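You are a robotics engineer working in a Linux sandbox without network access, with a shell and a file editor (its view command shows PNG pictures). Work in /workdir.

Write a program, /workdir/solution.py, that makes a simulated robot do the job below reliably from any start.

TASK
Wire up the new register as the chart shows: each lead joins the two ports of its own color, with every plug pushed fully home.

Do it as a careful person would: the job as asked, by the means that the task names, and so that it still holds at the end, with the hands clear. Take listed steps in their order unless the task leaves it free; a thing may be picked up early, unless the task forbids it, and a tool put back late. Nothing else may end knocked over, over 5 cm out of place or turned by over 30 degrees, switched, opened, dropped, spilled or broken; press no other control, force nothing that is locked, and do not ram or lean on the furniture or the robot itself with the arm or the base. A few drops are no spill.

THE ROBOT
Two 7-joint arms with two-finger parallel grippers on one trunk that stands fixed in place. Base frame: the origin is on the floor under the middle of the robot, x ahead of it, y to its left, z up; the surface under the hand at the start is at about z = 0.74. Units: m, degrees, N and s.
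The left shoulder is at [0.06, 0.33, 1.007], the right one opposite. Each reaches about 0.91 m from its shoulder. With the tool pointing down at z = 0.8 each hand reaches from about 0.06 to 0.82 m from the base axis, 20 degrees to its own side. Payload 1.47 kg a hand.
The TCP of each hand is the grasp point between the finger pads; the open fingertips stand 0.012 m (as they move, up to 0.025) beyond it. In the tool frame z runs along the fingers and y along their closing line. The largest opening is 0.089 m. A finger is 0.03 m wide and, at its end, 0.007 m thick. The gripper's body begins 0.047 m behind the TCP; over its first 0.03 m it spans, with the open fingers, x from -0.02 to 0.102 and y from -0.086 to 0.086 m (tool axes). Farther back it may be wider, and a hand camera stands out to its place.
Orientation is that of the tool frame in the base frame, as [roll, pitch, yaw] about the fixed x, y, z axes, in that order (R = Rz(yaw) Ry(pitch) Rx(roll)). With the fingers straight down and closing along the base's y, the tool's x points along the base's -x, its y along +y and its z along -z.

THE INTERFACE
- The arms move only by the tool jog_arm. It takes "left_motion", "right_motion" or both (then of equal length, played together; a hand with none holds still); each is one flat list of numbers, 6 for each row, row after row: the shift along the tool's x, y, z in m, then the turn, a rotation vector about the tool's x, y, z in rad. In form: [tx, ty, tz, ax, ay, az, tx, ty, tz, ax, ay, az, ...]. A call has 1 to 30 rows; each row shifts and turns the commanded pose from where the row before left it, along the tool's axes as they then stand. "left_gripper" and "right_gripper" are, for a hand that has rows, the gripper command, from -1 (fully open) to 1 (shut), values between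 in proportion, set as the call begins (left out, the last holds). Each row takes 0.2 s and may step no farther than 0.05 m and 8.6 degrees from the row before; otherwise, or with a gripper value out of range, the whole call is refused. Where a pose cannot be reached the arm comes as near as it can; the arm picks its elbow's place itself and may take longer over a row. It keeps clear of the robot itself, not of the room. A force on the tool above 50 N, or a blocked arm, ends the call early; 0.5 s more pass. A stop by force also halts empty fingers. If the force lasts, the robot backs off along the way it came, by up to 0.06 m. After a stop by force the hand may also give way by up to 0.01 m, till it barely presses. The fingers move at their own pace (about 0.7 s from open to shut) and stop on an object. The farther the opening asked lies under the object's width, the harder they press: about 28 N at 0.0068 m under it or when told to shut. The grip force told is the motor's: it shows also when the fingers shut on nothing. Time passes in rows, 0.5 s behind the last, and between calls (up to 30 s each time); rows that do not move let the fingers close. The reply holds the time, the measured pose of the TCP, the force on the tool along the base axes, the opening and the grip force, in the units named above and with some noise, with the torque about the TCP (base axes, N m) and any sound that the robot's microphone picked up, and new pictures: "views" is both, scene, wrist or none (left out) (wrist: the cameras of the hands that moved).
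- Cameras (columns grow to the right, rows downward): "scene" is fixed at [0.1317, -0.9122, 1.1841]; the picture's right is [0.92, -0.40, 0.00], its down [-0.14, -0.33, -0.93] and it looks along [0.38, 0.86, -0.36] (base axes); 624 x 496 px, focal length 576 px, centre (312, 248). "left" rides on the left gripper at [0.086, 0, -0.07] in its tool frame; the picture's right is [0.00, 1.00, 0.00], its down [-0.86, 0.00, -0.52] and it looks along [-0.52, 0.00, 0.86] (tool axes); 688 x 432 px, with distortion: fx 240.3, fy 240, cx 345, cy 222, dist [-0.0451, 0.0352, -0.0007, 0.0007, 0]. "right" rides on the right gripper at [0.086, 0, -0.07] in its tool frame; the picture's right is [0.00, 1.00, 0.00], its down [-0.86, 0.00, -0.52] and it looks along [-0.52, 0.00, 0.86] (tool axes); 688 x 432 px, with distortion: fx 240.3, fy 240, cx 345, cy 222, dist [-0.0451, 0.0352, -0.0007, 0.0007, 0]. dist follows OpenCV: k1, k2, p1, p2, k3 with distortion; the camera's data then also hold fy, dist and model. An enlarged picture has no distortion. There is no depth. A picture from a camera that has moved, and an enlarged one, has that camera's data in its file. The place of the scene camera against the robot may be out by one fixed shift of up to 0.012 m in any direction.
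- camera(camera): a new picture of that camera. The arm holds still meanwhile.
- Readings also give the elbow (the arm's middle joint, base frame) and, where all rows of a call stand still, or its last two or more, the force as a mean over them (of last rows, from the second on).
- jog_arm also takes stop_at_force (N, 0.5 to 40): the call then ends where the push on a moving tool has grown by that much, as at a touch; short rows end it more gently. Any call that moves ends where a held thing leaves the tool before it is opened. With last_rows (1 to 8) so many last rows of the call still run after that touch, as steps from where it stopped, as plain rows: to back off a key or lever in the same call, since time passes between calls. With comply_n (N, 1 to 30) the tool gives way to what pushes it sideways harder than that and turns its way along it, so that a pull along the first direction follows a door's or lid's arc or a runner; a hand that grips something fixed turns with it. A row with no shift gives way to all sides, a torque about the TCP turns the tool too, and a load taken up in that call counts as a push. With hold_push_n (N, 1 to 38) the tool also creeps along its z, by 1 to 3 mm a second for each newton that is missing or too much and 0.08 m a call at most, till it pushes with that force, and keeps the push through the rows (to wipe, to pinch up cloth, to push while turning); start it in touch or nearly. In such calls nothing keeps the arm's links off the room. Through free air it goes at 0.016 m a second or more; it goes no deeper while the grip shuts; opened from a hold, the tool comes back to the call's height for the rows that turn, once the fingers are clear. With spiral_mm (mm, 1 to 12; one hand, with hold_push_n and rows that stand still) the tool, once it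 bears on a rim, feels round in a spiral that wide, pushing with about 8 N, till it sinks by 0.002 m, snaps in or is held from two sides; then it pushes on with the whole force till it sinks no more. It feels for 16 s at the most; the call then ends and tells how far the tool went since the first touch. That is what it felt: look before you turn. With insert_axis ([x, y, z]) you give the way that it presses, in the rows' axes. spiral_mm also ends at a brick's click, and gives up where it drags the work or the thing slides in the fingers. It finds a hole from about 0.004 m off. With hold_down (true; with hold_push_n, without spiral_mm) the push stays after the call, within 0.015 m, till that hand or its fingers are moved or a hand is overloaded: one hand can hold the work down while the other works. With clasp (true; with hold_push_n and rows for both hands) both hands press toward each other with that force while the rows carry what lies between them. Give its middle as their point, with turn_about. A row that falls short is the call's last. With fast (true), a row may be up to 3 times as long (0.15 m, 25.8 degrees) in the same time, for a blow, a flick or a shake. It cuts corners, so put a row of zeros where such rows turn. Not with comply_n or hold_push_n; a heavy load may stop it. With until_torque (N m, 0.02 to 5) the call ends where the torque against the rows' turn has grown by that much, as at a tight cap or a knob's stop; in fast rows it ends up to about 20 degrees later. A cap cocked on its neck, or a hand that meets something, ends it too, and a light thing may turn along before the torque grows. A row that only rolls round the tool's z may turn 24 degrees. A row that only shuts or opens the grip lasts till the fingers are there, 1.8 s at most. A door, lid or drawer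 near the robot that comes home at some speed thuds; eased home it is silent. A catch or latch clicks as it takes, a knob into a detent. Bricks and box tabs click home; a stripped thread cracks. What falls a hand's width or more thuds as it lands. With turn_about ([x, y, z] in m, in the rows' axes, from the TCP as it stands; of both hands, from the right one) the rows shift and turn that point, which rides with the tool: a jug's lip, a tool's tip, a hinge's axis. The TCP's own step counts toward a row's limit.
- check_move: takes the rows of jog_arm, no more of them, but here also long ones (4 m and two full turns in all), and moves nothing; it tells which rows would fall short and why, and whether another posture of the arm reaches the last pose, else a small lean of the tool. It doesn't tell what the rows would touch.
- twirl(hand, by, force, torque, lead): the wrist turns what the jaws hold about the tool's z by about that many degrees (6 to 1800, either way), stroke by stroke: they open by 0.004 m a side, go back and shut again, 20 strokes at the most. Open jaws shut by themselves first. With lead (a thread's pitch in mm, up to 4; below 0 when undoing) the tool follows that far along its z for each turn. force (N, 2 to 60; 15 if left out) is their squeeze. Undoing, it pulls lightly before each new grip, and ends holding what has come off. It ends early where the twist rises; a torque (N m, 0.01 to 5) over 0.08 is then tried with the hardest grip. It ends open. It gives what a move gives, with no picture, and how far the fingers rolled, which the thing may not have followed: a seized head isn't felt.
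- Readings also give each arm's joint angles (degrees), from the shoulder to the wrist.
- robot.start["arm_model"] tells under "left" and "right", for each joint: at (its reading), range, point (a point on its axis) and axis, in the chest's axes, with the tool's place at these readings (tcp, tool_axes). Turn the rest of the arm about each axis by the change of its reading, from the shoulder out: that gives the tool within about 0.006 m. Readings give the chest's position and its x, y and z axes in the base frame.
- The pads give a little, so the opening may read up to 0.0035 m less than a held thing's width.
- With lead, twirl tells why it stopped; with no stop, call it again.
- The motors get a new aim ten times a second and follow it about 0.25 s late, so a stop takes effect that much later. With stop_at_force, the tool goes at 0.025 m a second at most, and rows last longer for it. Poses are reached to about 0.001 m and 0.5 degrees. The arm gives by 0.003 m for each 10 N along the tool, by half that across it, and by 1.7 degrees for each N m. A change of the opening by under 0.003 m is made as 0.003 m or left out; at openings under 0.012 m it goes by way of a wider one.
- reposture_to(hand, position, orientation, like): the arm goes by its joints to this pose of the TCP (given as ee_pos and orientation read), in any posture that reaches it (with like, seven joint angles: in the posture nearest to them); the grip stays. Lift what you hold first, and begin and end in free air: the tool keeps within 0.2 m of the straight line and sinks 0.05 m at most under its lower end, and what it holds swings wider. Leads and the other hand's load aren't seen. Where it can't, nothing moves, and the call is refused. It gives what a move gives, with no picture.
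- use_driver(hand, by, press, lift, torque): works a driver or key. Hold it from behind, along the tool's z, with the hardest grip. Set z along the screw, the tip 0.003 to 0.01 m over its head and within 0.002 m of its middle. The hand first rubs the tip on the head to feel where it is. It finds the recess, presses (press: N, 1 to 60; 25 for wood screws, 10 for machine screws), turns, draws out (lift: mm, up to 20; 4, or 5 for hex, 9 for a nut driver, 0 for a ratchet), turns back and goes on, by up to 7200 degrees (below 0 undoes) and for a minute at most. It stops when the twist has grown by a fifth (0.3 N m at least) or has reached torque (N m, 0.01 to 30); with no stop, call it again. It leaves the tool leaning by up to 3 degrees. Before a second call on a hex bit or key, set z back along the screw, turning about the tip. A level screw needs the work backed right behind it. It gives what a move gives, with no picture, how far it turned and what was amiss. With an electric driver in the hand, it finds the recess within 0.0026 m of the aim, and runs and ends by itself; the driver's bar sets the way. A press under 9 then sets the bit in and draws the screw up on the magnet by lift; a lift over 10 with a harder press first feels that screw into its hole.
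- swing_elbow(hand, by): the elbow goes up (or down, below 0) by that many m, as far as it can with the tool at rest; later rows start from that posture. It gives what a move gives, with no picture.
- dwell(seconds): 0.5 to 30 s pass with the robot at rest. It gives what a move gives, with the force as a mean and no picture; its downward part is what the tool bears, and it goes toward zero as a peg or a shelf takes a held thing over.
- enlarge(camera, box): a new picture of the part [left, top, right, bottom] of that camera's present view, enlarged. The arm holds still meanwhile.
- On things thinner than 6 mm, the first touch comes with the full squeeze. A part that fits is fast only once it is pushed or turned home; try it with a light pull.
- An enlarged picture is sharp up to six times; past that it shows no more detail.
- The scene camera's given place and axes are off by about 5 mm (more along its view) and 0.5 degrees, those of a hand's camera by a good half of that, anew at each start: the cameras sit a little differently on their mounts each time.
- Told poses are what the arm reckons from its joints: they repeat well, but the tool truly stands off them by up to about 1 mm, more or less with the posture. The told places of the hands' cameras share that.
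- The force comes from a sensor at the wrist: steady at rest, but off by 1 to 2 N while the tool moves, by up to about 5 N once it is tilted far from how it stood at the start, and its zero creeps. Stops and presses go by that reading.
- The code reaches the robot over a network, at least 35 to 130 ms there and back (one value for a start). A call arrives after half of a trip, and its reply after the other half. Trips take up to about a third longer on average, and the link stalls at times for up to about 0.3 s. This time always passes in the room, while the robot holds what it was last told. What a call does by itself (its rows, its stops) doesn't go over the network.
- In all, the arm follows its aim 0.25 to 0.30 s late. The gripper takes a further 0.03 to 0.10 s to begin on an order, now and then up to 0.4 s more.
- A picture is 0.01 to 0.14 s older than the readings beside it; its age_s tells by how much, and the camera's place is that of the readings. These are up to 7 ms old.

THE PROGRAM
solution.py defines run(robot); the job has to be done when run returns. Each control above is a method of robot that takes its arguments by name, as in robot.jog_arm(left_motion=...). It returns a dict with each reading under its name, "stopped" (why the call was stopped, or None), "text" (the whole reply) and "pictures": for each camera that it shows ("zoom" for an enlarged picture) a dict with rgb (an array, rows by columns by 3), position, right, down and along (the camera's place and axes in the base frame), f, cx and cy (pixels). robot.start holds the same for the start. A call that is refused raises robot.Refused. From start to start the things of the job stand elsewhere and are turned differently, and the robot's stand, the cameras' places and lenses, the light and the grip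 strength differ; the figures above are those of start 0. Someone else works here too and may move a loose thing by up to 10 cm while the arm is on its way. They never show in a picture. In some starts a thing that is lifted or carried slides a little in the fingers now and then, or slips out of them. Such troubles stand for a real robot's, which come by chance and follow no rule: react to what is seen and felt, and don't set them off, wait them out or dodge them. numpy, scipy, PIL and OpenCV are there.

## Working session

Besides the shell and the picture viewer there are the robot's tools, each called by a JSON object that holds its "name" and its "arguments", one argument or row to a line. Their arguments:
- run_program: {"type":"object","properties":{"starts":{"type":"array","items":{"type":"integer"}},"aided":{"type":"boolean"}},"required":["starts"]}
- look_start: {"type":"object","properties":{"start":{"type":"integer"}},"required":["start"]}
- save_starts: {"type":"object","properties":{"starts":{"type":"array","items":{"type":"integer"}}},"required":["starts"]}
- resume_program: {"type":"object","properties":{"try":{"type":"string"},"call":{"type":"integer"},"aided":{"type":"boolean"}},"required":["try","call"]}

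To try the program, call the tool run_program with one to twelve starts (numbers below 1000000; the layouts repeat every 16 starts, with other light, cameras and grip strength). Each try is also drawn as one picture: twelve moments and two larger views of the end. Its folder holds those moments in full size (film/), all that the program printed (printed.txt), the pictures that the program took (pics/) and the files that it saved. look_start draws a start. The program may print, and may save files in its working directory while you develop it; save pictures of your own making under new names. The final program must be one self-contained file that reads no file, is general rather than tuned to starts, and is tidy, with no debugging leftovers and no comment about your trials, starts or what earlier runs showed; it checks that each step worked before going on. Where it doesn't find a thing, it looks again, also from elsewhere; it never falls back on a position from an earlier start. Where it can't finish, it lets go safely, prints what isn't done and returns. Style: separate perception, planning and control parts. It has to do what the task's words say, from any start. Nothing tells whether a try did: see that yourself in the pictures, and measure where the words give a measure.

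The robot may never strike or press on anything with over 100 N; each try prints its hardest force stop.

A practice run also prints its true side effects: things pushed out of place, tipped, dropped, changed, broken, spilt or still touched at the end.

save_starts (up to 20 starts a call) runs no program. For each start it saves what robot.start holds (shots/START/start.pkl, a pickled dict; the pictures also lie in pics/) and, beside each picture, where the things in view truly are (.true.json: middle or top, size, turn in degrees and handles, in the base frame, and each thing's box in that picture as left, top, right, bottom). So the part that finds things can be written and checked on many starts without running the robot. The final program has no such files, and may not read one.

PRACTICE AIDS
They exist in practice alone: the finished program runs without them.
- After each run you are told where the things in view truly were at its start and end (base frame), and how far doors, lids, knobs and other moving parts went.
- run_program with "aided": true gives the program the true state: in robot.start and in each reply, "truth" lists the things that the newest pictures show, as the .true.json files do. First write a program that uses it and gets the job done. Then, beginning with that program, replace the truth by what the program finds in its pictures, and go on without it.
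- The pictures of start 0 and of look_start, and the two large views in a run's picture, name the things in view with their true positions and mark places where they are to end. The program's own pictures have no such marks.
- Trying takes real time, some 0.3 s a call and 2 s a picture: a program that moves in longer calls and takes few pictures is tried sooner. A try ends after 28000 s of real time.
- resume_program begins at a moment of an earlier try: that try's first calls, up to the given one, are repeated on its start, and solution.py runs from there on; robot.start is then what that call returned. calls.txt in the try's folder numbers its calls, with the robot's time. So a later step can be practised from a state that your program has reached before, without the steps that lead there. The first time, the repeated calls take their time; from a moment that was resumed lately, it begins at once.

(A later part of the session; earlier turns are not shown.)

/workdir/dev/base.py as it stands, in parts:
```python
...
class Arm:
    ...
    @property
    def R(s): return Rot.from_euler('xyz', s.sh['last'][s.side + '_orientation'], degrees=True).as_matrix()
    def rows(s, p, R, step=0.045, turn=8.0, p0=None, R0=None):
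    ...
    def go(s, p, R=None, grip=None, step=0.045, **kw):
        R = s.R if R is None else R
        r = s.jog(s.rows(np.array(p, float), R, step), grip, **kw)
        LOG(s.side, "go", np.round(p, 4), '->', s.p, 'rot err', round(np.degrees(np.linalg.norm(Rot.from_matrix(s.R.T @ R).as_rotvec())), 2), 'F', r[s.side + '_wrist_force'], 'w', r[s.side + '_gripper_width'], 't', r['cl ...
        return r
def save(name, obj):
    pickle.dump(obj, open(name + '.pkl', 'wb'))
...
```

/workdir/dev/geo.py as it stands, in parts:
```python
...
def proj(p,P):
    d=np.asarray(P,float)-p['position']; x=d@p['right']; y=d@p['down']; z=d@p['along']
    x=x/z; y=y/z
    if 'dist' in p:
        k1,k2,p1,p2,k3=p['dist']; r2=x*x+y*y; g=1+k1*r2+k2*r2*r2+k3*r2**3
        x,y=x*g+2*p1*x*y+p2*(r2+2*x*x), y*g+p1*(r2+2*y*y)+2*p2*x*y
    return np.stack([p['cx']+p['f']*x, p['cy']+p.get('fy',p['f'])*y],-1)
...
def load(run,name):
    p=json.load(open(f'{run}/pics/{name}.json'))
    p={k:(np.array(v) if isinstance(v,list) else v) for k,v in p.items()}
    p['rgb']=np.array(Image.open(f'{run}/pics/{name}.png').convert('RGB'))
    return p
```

{"name": "run_program", "arguments": {
  "starts": [0],
  "aided": true
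}}

```text
start 0: the program ran to its end; ended at 32 s after 32 calls; force stops 0; side effects: none; picture: runs/008_start0/film.png
truly, at the start (base frame, m): white lead middle [0.402, 0.199, 0.743]; white plug middle [0.426, 0.032, 0.746], turned -166.0 degrees; white plug middle [0.451, 0.094, 0.746], turned -166.0 degrees; blue lead middle [0.531, -0.299, 0.743]; blue plug middle [0.492, -0.135, 0.745], turned 8.0 degrees; blue plug middle [0.537, -0.184, 0.745], turned 8.0 degrees; red lead middle [0.327, 0.037, 0.743]; red plug middle [0.344, -0.131, 0.745], turned -168.0 degrees; red plug middle [0.371, -0.07, 0.745], turned -168.0 degrees; green lead middle [0.405, -0.393, 0.743]; green plug middle [0.425, -0.226, 0.745], turned -13.0 degrees; green plug middle [0.45, -0.287, 0.745], turned -13.0 degrees; orange lead middle [0.493, 0.157, 0.743]; orange plug middle [0.526, -0.011, 0.747], turned -163.0 degrees; orange plug middle [0.548, 0.052, 0.747], turned -163.0 degrees; yellow lead middle [0.351, -0.403, 0.744]
truly, at the end (base frame, m): white lead middle [0.402, 0.199, 0.743]; white plug middle [0.426, 0.032, 0.746], turned -166.0 degrees; white plug middle [0.451, 0.094, 0.746], turned -166.0 degrees; blue lead middle [0.531, -0.299, 0.743]; blue plug middle [0.492, -0.135, 0.745], turned 8.0 degrees; blue plug middle [0.537, -0.184, 0.745], turned 8.0 degrees; red lead middle [0.327, 0.037, 0.743]; red plug middle [0.344, -0.131, 0.745], turned -168.0 degrees; red plug middle [0.371, -0.07, 0.745], turned -168.0 degrees; green lead middle [0.405, -0.393, 0.743]; green plug middle [0.425, -0.226, 0.745], turned -13.0 degrees; green plug middle [0.45, -0.287, 0.745], turned -13.0 degrees; orange lead middle [0.493, 0.157, 0.743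]; orange plug middle [0.526, -0.011, 0.747], turned -163.0 degrees; orange plug middle [0.548, 0.052, 0.747], turned -163.0 degrees; yellow lead middle [0.351, -0.403, 0.744]
```

```bash
cd /workdir; cat > /tmp/t.py <<'EOF'
import sys; sys.path.insert(0,'dev')
from geo import *
d=pickle.load(open('runs/008_start0/data.pkl','rb'))
ims=[cv2.resize(d[k]['pic']['rgb'],(482,302),interpolation=cv2.INTER_AREA) for k in ('red0','red1','white0','white1','orange0','orange1','yellow0','yellow1','ports0')]
Image.fromarray(np.vstack([np.hstack(ims[3*i:3*i+3]) for i in range(3)])).save('/tmp/a.png')
EOF
python3 /tmp/t.py; cut -c1-200 runs/008_start0/log.txt
```

```text
left go [0.33 0.4  1.05] -> [0.3308 0.3995 1.0506] rot err 0.0 F [-0.1, -0.4, 0.1] w 0.0888 t 2.8 [39.0, -51.9, -34.0, 135.6, -26.1, 91.0, -164.1]
right go [ 0.3835 -0.1287  0.805 ] -> [ 0.3839 -0.1282  0.8042] rot err 0.3 F [-0.2, 0.0, 0.1] w 0.0888 t 5.5 [75.2, 1.3, -43.1, 146.8, 1.6, 32.3, -71.0]
right go [ 0.3612 -0.0721  0.8   ] -> [ 0.361  -0.0723  0.8011] rot err 0.32 F [0.5, 0.1, -0.1] w 0.0888 t 8.7 [71.8, 4.5, -30.8, 143.8, 4.1, 32.5, -154.7]
right go [ 0.4405 -0.0262  0.805 ] -> [ 0.4413 -0.0262  0.8049] rot err 0.45 F [0.4, 0.0, 0.1] w 0.0888 t 11.9 [79.4, 23.1, -42.0, 123.3, 23.6, 41.5, -81.9]
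right go [0.4163 0.0296 0.8   ] -> [0.4157 0.0293 0.8007] rot err 0.32 F [-0.1, 0.2, 0.1] w 0.0888 t 15.0 [67.7, 22.4, -23.1, 119.6, 13.3, 40.4, -158.4]
right go [ 0.5435 -0.0684  0.805 ] -> [ 0.5419 -0.0667  0.8044] rot err 0.2 F [-3.1, 1.8, 0.3] w 0.0883 t 17.9 [65.0, 34.4, -40.8, 107.8, 29.7, 48.8, -98.1]
right go [ 0.5164 -0.0139  0.8   ] -> [ 0.5176 -0.0152  0.7998] rot err 0.17 F [0.3, 0.1, -0.1] w 0.0888 t 21.1 [54.6, 30.6, -22.2, 107.1, 15.5, 45.4, -172.7]
right go [ 0.334 -0.288  0.805] -> [ 0.3339 -0.2881  0.8033] rot err 0.37 F [0.1, 0.3, 0.0] w 0.0888 t 24.6 [42.3, -22.9, -39.6, 166.3, -25.5, 34.3, -63.3]
right go [ 0.324 -0.228  0.8  ] -> [ 0.3246 -0.2278  0.8   ] rot err 0.41 F [0.2, -0.1, -0.1] w 0.0888 t 27.7 [66.2, -24.0, -52.0, 164.5, -33.8, 35.6, -135.0]
right go [ 0.56 -0.19  0.8 ] -> [ 0.5597 -0.1904  0.7987] rot err 0.62 F [0.0, 0.2, -0.2] w 0.0888 t 29.8 [39.4, 25.3, -25.1, 116.0, 16.2, 42.3, -175.5]
right go [ 0.54 -0.01  0.8 ] -> [ 0.5395 -0.0103  0.7993] rot err 0.17 F [0.7, -0.5, -0.4] w 0.0888 t 31.5 [51.1, 33.7, -19.9, 101.5, 14.7, 47.3, -155.9]
```

View /tmp/a.png

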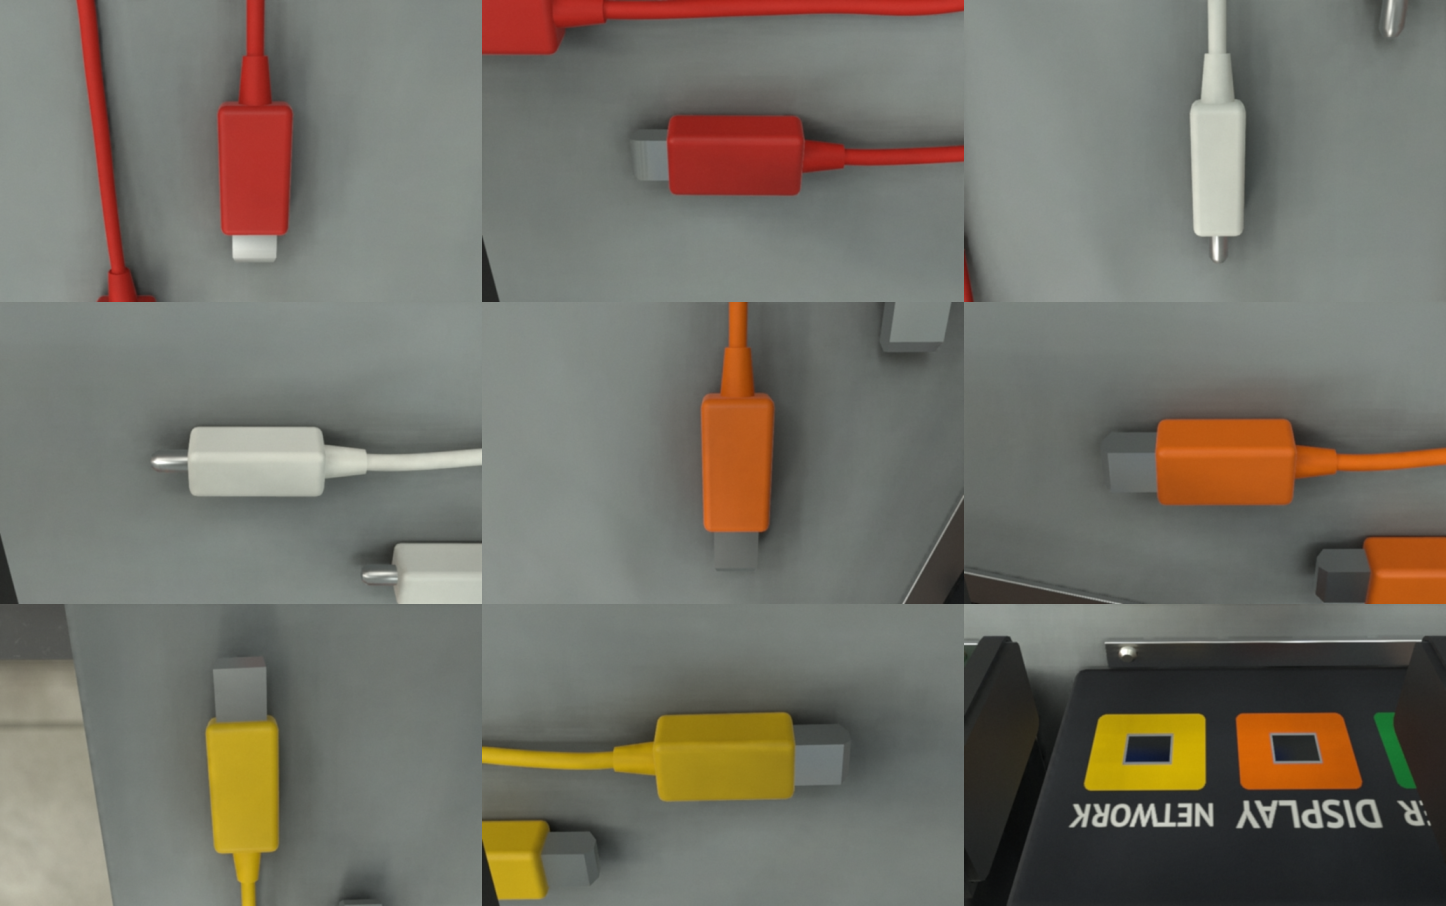

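```bash
cd /workdir; mkdir -p src; cat > src/10_camera.py <<'EOF'
# ----------------------------------------------------------------------------
# Perception: cameras and outline fitting
# ----------------------------------------------------------------------------

class View:
    """A picture with its camera model. `shift` corrects the camera's place, `gains` its colour cast."""

    def __init__(self, picture, shift=np.zeros(3), gains=np.ones(3)):
        self.rgb = (np.asarray(picture["rgb"], np.float32) * np.float32(gains)).astype(np.float32)
        self.axes = np.array([picture["right"], picture["down"], picture["along"]], float)
        self.origin = np.asarray(picture["position"], float) + shift @ self.axes
        self.focal = np.array([picture["f"], picture.get("fy", picture["f"])])
        self.centre = np.array([picture["cx"], picture["cy"]])
        self.dist = np.asarray(picture.get("dist", np.zeros(5)), float)

    def depth(self, points):
        return (points - self.origin) @ self.axes[2]

    def project(self, points):
        local = (points - self.origin) @ self.axes.T
        depth = np.maximum(local[..., 2], 1e-3)
        x, y = np.clip(local[..., 0] / depth, -3, 3), np.clip(local[..., 1] / depth, -3, 3)
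        k1, k2, p1, p2, k3 = self.dist
        r2 = x * x + y * y
        radial = 1 + r2 * (k1 + r2 * (k2 + r2 * k3))
        u = x * radial + 2 * p1 * x * y + p2 * (r2 + 2 * x * x)
        v = y * radial + p1 * (r2 + 2 * y * y) + 2 * p2 * x * y
        return np.stack([u, v], -1) * self.focal + self.centre

    def on_plane(self, pixels, point, normal):
        """Where the rays through these pixels meet a plane."""
        matrix = np.array([[self.focal[0], 0, self.centre[0]], [0, self.focal[1], self.centre[1]], [0, 0, 1]])
        flat = cv2.undistortPoints(np.asarray(pixels, float).reshape(-1, 1, 2), matrix, self.dist).reshape(-1, 2)
        rays = np.c_[flat, np.ones(len(flat))] @ self.axes
        return self.origin + rays * ((point - self.origin) @ normal / (rays @ normal))[:, None]

    def shows(self, pixels, margin=1):
        rows, columns = self.rgb.shape[:2]
        return np.all((pixels >= margin) & (pixels <= np.array([columns, rows]) - 1 - margin), axis=-1)


def sample(image, pixels):
    """Bilinear values of an image at pixels of shape (a, b, 2)."""
    pixels = pixels.astype(np.float32)
    return cv2.remap(image, pixels[..., 0], pixels[..., 1], cv2.INTER_LINEAR, borderMode=cv2.BORDER_REPLICATE)


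class Outline:
    """Points on the edges of a thing, in its own frame, each with a direction and a point on its bright side."""

    def __init__(self, edges, radius=0.0, spacing=0.001):
        points, tangents, insides, numbers = [], [], [], []
        for number, (start, end, inside) in enumerate(edges):
            start, end = np.asarray(start, float), np.asarray(end, float)
            count = max(3, int(np.linalg.norm(end - start) / spacing))
            for share in (np.arange(count) + 0.5) / count:
                points.append(start + share * (end - start))
                tangents.append(unit(end - start))
                insides.append(inside)
                numbers.append(number)
        self.points, self.tangents = np.array(points), np.array(tangents)
        self.insides, self.numbers, self.radius = np.array(insides, float), np.array(numbers), radius

    def pixels(self, view, pose):
        """The outline's pixels and outward normals when the thing has this pose."""
        points = pose.apply(self.points)
        pixels = view.project(points)
        along = view.project(points + 1e-4 * self.tangents @ pose.R.T) - pixels
        normals = along[:, ::-1] * [1, -1] / (np.linalg.norm(along, axis=1, keepdims=True) + 1e-12)
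        normals *= np.sign(((pixels - view.project(pose.apply(self.insides))) * normals).sum(1))[:, None]
        if self.radius:
            rays = points - view.origin
            outward = np.cross(rays, self.tangents @ pose.R.T)
            outward /= np.linalg.norm(outward, axis=1, keepdims=True)
            step = view.project(points + self.radius * outward) - pixels
            pixels = pixels + normals * np.abs((step * normals).sum(1))[:, None]
        return pixels, normals


def edge_offsets(shade, pixels, normals, reach):
    """How far along each normal the shade drops most, and how steeply."""
    steps = np.arange(-reach - 2, reach + 2.01, 0.5)
    profiles = sample(shade, pixels[:, None] + steps[None, :, None] * normals[:, None])
    drop = -ndimage.gaussian_filter1d(profiles, 1.6, order=1, axis=1, mode="nearest")
    best = np.argmax((drop * np.exp(-0.5 * (steps / (1.5 * reach)) ** 2))[:, 4:-4], axis=1) + 4
    rows = np.arange(len(best))
    before, peak, after = drop[rows, best - 1], drop[rows, best], drop[rows, best + 1]
    bend = np.minimum(before - 2 * peak + after, -1e-9)
    return steps[best] + 0.5 * np.clip(0.5 * (before - after) / bend, -1, 1), np.maximum(peak, 0)


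def fit_outline(view, shade, outline, place, spread, reaches, start=None):
    """Fits the pose place(values) so that the outline lies on the shade's edges.

    `spread` says how far each value is expected from zero. Returns the values and, for each
    edge, the share of its points that ended on an edge of the picture.
    """
    spread = np.asarray(spread, float)
    values = np.zeros(len(spread)) if start is None else np.asarray(start, float)
    for reach in reaches:
        pixels, normals = outline.pixels(view, place(values))
        offsets, strength = edge_offsets(shade, pixels, normals, reach)
        targets = pixels + offsets[:, None] * normals
        weight = np.minimum(strength / (np.percentile(strength, 60) + 1e-9), 1) * view.shows(targets, 2)
        scale = max(0.6, 0.25 * reach)

        def misses(trial):
            return ((outline.pixels(view, place(trial))[0] - targets) * normals).sum(1)

        for _ in range(6):
            miss = misses(values)
            slope = np.stack([(misses(values + 0.01 * step) - miss) * 100 for step in np.diag(spread)], 1)
            trust = weight / (1 + (miss / scale) ** 2) / scale ** 2
            normal = slope.T @ (slope * trust[:, None]) + np.eye(len(spread))
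            values = values - spread * np.linalg.solve(normal, slope.T @ (trust * miss) + values / spread)
    found = (np.abs(misses(values)) < 1.5) & (weight > 0.25)
    return values, np.bincount(outline.numbers, found) / np.bincount(outline.numbers)


def best_placement(view, shade, outline, place, trials, gap):
    """Of the trial values, those for which the shade is brightest inside the outline against outside."""
    def contrast(values):
        pixels, normals = outline.pixels(view, place(values))
        pairs = sample(shade, np.stack([pixels - gap * normals, pixels + gap * normals], 1))
        return np.sum(pairs[:, 0] - pairs[:, 1])

    return max(trials, key=contrast)
EOF
cat > src/00_head.py <<'EOF'
import itertools
from dataclasses import dataclass, field

import cv2
import numpy as np
from scipy import ndimage
from scipy.spatial.transform import Rotation

def unit(vector):
    return np.asarray(vector, float) / np.linalg.norm(vector)

def turn(axis, degrees):
    return Rotation.from_euler(axis, degrees, degrees=True).as_matrix()

@dataclass
class Pose:
    p: np.ndarray
    R: np.ndarray = field(default_factory=lambda: np.eye(3))
    def apply(self, points):
        return np.asarray(points) @ self.R.T + self.p
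    def __matmul__(self, other):
        return Pose(self.apply(other.p), self.R @ other.R)
    def inverse(self):
        return Pose(-self.p @ self.R, self.R.T)
    def moved(self, shift):
        return Pose(self.p + shift, self.R)
EOF
cat > /tmp/t.py <<'EOF'
import pickle
exec(open('src/00_head.py').read()); exec(open('src/10_camera.py').read())
from PIL import Image
def fingers(w,a=0.015,zt=0.012,t=0.007,zp=0.0112):
    E=[]
    for s in (1,-1):
        h=w/2; ins=(0.012,s*(h+0.003),0.006)
        E+=[((a,s*(h+0.003),zt),(a,s*(h+t-0.0005),zt),ins),((a,s*(h+t),zt-0.0005),(a,s*(h+t),zt-0.005),ins),((a-0.002,s*h,zp),(-a+0.004,s*h,zp),ins)]
    return Outline(E,spacing=0.0007)
def toolpose(st,side): return Pose(np.array(st[side+'_ee_pos']),Rotation.from_euler('xyz',st[side+'_orientation'],degrees=True).as_matrix())
allv=[];tiles=[]
for s in (0,1,3,4,6,10,11,13):
    d=pickle.load(open(f'runs/007_start{s}/data.pkl','rb'))
    for side in ('left','right'):
        e=d['calib'+side]; v=View(e['pic']); T=toolpose(e['state'],side)
        shade=-np.log(v.rgb.max(2)+10)
        o=fingers(e['state'][side+'_gripper_width'])
        place=lambda x:T.moved(-np.asarray(x)@v.axes)
        g=np.arange(-0.006,0.0061,0.001)
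        x0=best_placement(v,shade,o,place,[(a,b,c) for a in g for b in g for c in (-0.003,0,0.003)],4)
        x,sup=fit_outline(v,shade,o,place,[0.004]*3,(8,4,2),x0)
        px,n=o.pixels(v,place(x)); off,st=edge_offsets(shade,px,n,3)
        print(s,side[0],np.round(x*1000,2),np.round(sup,1),np.round([np.median(off[o.numbers==k]) for k in range(6)],1)); allv.append(x)
        if s in(0,6) and side=='right':
            im=cv2.resize(e['pic']['rgb'],None,fx=4,fy=4,interpolation=cv2.INTER_CUBIC)
            im=np.clip(im.astype('f4')*1.6,0,255).astype('u1')
            for p in px: cv2.circle(im,tuple(((p+.5)*4).astype(int)),2,(255,0,255),-1)
            tiles.append(im[520:1100,2100:2600])
print(np.mean(allv,0)*1000,np.std(allv,0)*1000)
Image.fromarray(np.hstack(tiles)).save('/tmp/a.png')
EOF
python3 /tmp/t.py
```

```text
0 l [ 1.91 -3.46  3.51] [0.  0.8 1.  0.  0.8 1. ] [-3.5  0.2  0.  -3.5 -0.  -0.1]
0 r [-2.92 -1.97 -2.97] [0.  0.8 1.  0.  0.8 1. ] [-3.5  0.   0.  -3.5 -0.1  0. ]
1 l [ 3.7  -4.51 -2.14] [1. 0. 1. 1. 0. 1.] [ 0.1  1.1 -0.  -0.1  2.2  0. ]
1 r [-2.31 -0.99 -0.29] [0.  0.7 1.  0.  0.8 1. ] [-2.4 -0.3 -0.  -3.5  0.3  0. ]
3 l [ 2.4  -3.25  3.09] [0.  0.7 1.  0.  0.8 1. ] [ 1.8 -0.2  0.  -1.8  0.2 -0. ]
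3 r [-2.72 -1.65  0.36] [0.  0.7 1.  0.  0.8 1. ] [ 0.2 -0.1 -0.  -3.5  0.5  0. ]
4 l [0.86 1.71 2.31] [0.  0.7 1.  0.  0.8 1. ] [ 1.7 -0.6 -0.  -0.1  0.3 -0. ]
4 r [ 3.16 -0.73 -3.66] [0.  0.8 1.  0.  0.7 1. ] [-3.5  0.5  0.   0.4 -0.5 -0. ]
6 l [-1.4  -2.87  0.69] [0.  0.8 1.  0.  0.8 1. ] [-0.7  0.3  0.  -1.7  0.  -0. ]
6 r [ 0.16 -1.14  2.1 ] [0.  1.  1.  0.  0.7 1. ] [-3.4  1.4  0.  -3.5 -0.4  0. ]
10 l [ 0.8  -2.63 -0.46] [0.  0.8 1.  0.  0.8 1. ] [-0.8 -0.1  0.  -3.5 -0.   0. ]
10 r [ 0.06 -4.63 -0.39] [0.  0.8 1.  0.  0.8 1. ] [-2.2 -0.1 -0.   1.7  0.1  0. ]
11 l [ 0.73  3.69 -3.62] [0.  0.7 0.9 0.  0.8 1. ] [-2.1 -0.7 -0.  -3.5  0.3  0. ]
11 r [ 0.27 -1.31 -3.87] [0.  0.8 0.7 0.  0.7 0.7] [-3.5  0.8  0.1  2.5 -0.3 -0. ]
13 l [1.55 2.93 0.63] [0.  0.8 0.9 0.  0.8 0.9] [ 0.2 -0.1  0.  -1.7 -0.1  0. ]
13 r [-0.75  0.01  2.56] [0.  0.7 0.8 0.  0.8 1. ] [ 0.3 -0.2 -0.   1.   0.6  0. ]
[ 0.34351674 -1.29997072 -0.13490321] [1.92724151 2.35270262 2.42727007]
```

View /tmp/a.png

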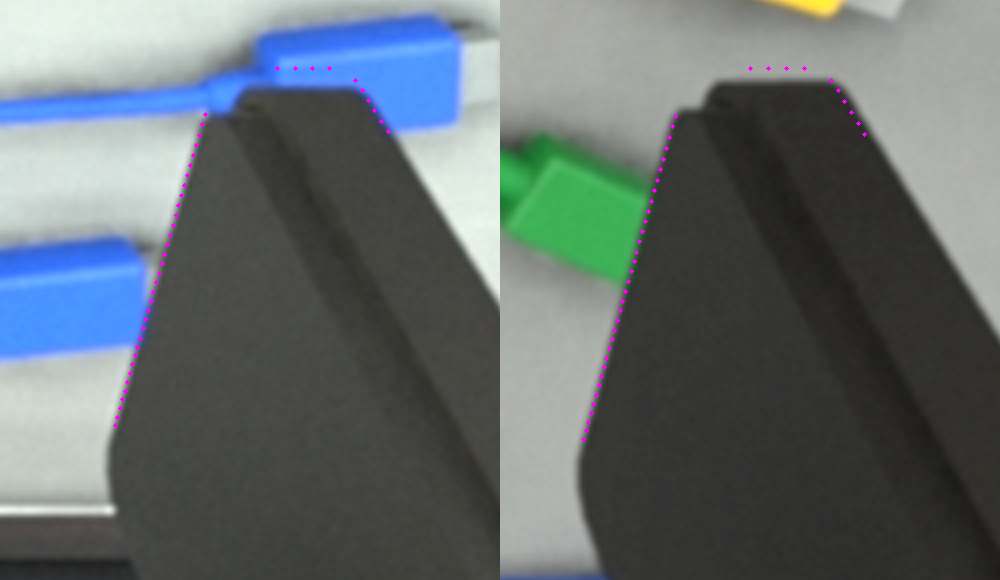

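```bash
cd /workdir; cat > /tmp/t.py <<'EOF'
import pickle
exec(open('src/00_head.py').read()); exec(open('src/10_camera.py').read())
from PIL import Image
from scipy.optimize import least_squares
def fingers(w,t,a=0.015,zt=0.012,zp=0.011):
    E=[]
    for s in (1,-1):
        h=w/2; ins=(0.012,s*(h+0.003),0.006)
        E+=[((a,s*(h+0.003),zt),(a,s*(h+0.0065),zt),ins),((a,s*(h+t),zt-0.001),(a,s*(h+t),zt-0.005),ins),((a-0.003,s*h,zp),(-a+0.006,s*h,zp),ins)]
    return Outline(E,spacing=0.0005)
def toolpose(st,side): return Pose(np.array(st[side+'_ee_pos']),Rotation.from_euler('xyz',st[side+'_orientation'],degrees=True).as_matrix())
def cal(e,side,t):
    v=View(e['pic']); T=toolpose(e['state'],side)
    shade=-np.log(v.rgb.max(2)+10)
    o=fingers(e['state'][side+'_gripper_width'],t)
    place=lambda x:T.moved(-np.asarray(x)@v.axes)
    g=np.arange(-0.006,0.0061,0.0015)
    x0=best_placement(v,shade,o,place,[(a,b,c) for a in g for b in g for c in (-0.003,0,0.003)],4)
    x,sup=fit_outline(v,shade,o,place,[0.004]*3,(10,6,3,2),x0)
    px,n=o.pixels(v,place(x)); off,st=edge_offsets(shade,px,n,3)
    return x,sup,[np.median(off[o.numbers==k]) for k in range(6)]
D=[(pickle.load(open(f'runs/007_start{s}/data.pkl','rb'))['calib'+side],side) for s in (0,1,3,4,6,10,11,13) for side in ('left','right')]
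for t in (0.0072,0.0075,0.0078,0.0081):
    R=[cal(e,side,t) for e,side in D]
    print(t,np.round(np.mean([r[0] for r in R],0)*1000,2),np.round(np.mean([r[1] for r in R],0),2),np.round(np.median([r[2] for r in R],0),2),np.round(np.std([r[2] for r in R],0),2),np.round(R[1][0]*1000,2))
d=pickle.load(open('runs/008_start0/data.pkl','rb'))
print(cal(d['fingers'],'right',0.0078)[0]*1000)
# bundle adjustment on plugs
def box(L,W,H,r,view,pose):
    a,b,c=L/2-r,W/2-r,H/2-r
    C=np.array(list(itertools.product((-a,a),(-b,b),(-c,c))))
    uv=view.project(pose.apply(C)); idx=cv2.convexHull(uv.astype('f4'),returnPoints=False).ravel()
    return list(zip(idx,np.roll(idx,1)))
def outl(L,W,H,r,pairs):
    a,b,c=L/2-r,W/2-r,H/2-r
    C=np.array(list(itertools.product((-a,a),(-b,b),(-c,c))))
    return Outline([(C[i],C[j],(0,0,0)) for i,j in pairs],radius=r,spacing=1e9 if False else 0.00101)
plugs={'red':([0.371,-0.07],-78,0.018,0.011),'white':([0.426,0.032],-76,0.013,0.013),'orange':([0.526,-0.011],-73,0.017,0.014),'yellow':([0.334,-0.228],90,0.017,0.014)}
sh=cal(d['fingers'],'right',0.0078)[0]
tiles=[]
for n,(c,yaw,W,H) in plugs.items():
    for j in (0,1):
        v=View(d[f'{n}{j}']['pic'],sh); rgb=v.rgb/np.median(v.rgb.reshape(-1,3),0)
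        shade=rgb.min(2) if n=='white' else (rgb.max(2)-rgb.min(2))/(rgb.max(2)+0.5)
        place=lambda x:Pose(np.r_[c[0]+x[0],c[1]+x[1],0.74+H/2],turn('z',yaw+x[2]))
        g=np.arange(-0.008,0.0081,0.002)
        o=outl(0.032,W,H,0.0015,box(0.032,W,H,0.0015,v,place([0,0,0])))
        x0=best_placement(v,shade,o,place,[(a,b,0) for a in g for b in g],6)
        x,sup=fit_outline(v,shade,o,place,[0.01,0.01,10],(12,6,3),x0)
        # rectify around the plug for reading off lengths
        P=place(x); gx,gy=np.meshgrid(np.arange(-0.035,0.035,1e-4),np.arange(-0.015,0.015,1e-4))
        im=sample(v.rgb,v.project(P.apply(np.stack([gx,gy,0*gx],-1)))).astype('u1').copy()
        for k in range(0,700,50): cv2.line(im,(k,0),(k,12),(0,0,255),1)
        tiles.append(im)
        px,nn=o.pixels(v,P); off,st=edge_offsets(shade,px,nn,5); mm=v.depth(P.p)/v.focal[0]*1000
        print(n,j,np.round(x*[1000,1000,1],2),[(tuple(np.round(np.abs(o.tangents[o.numbers==k][0])).astype(int).tolist()).index(1),round(float(np.median(off[o.numbers==k])*mm),2)) for k in range(len(sup))])
Image.fromarray(np.vstack([np.hstack(tiles[2*i:2*i+2]) for i in range(4)])).save('/tmp/a.png')
EOF
python3 /tmp/t.py
```

```text
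0.0072 [ 0.49 -2.22 -1.23] [0.62 0.31 0.91 0.69 0.29 0.98] [-0.32  3.5   0.01  0.09  3.5   0.  ] [1.55 1.65 0.07 1.5  1.97 0.02] [-2.93 -3.22 -3.96]
0.0075 [ 0.49 -2.16 -1.19] [0.5  0.44 0.91 0.44 0.56 0.98] [-1.06  1.04  0.02 -2.84  0.56  0.02] [1.54 1.64 0.09 1.61 1.45 0.03] [-2.93 -3.19 -3.94]
0.0078 [ 0.49 -1.91 -1.02] [0.45 0.69 0.92 0.72 0.71 0.98] [-1.09  0.55  0.05 -0.9   0.72  0.03] [1.05 1.29 0.23 0.84 0.89 0.02] [-2.93 -3.13 -3.88]
0.0081 [ 0.47 -2.03 -1.06] [0.86 0.88 0.92 0.78 0.94 0.98] [-0.47  0.16  0.03 -0.15  0.26  0.04] [0.58 1.06 0.11 0.9  0.58 0.04] [-2.93 -3.2  -3.94]
[-2.91670695 -3.43878944 -3.39487323]
red 0 [-0.11  0.43 -0.19] [(2, -0.6), (0, -0.12), (1, -0.05), (0, -0.08), (2, -0.41), (1, -0.32)]
red 1 [-1.53 -0.82  0.09] [(2, -0.36), (1, -0.87), (0, -0.67), (1, -0.07), (2, 0.08), (0, -0.02)]
white 0 [-0.25  0.88  0.2 ] [(2, -0.12), (0, -0.01), (1, -0.31), (0, -0.0), (2, -0.14), (1, 0.18)]
white 1 [-2.03 -0.46  0.25] [(2, -0.27), (1, -0.46), (0, -0.54), (1, -0.04), (2, -0.01), (0, -0.01)]
orange 0 [-0.67  2.68  0.16] [(2, -0.31), (0, -0.08), (1, -0.12), (0, -0.06), (2, -0.23), (1, -0.07)]
orange 1 [-2.43  0.96 -1.34] [(2, -0.17), (1, -0.44), (0, -0.22), (1, -0.24), (2, -0.0), (0, -0.31)]
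yellow 0 [-2.2  -3.47  1.99] [(2, 0.19), (0, -0.04), (1, -0.61), (0, -0.03), (2, 0.41), (1, -0.03)]
yellow 1 [-4.56 -3.15  3.81] [(2, -0.0), (1, -0.26), (0, -0.28), (1, -0.19), (2, -0.23), (0, -0.27)]
```

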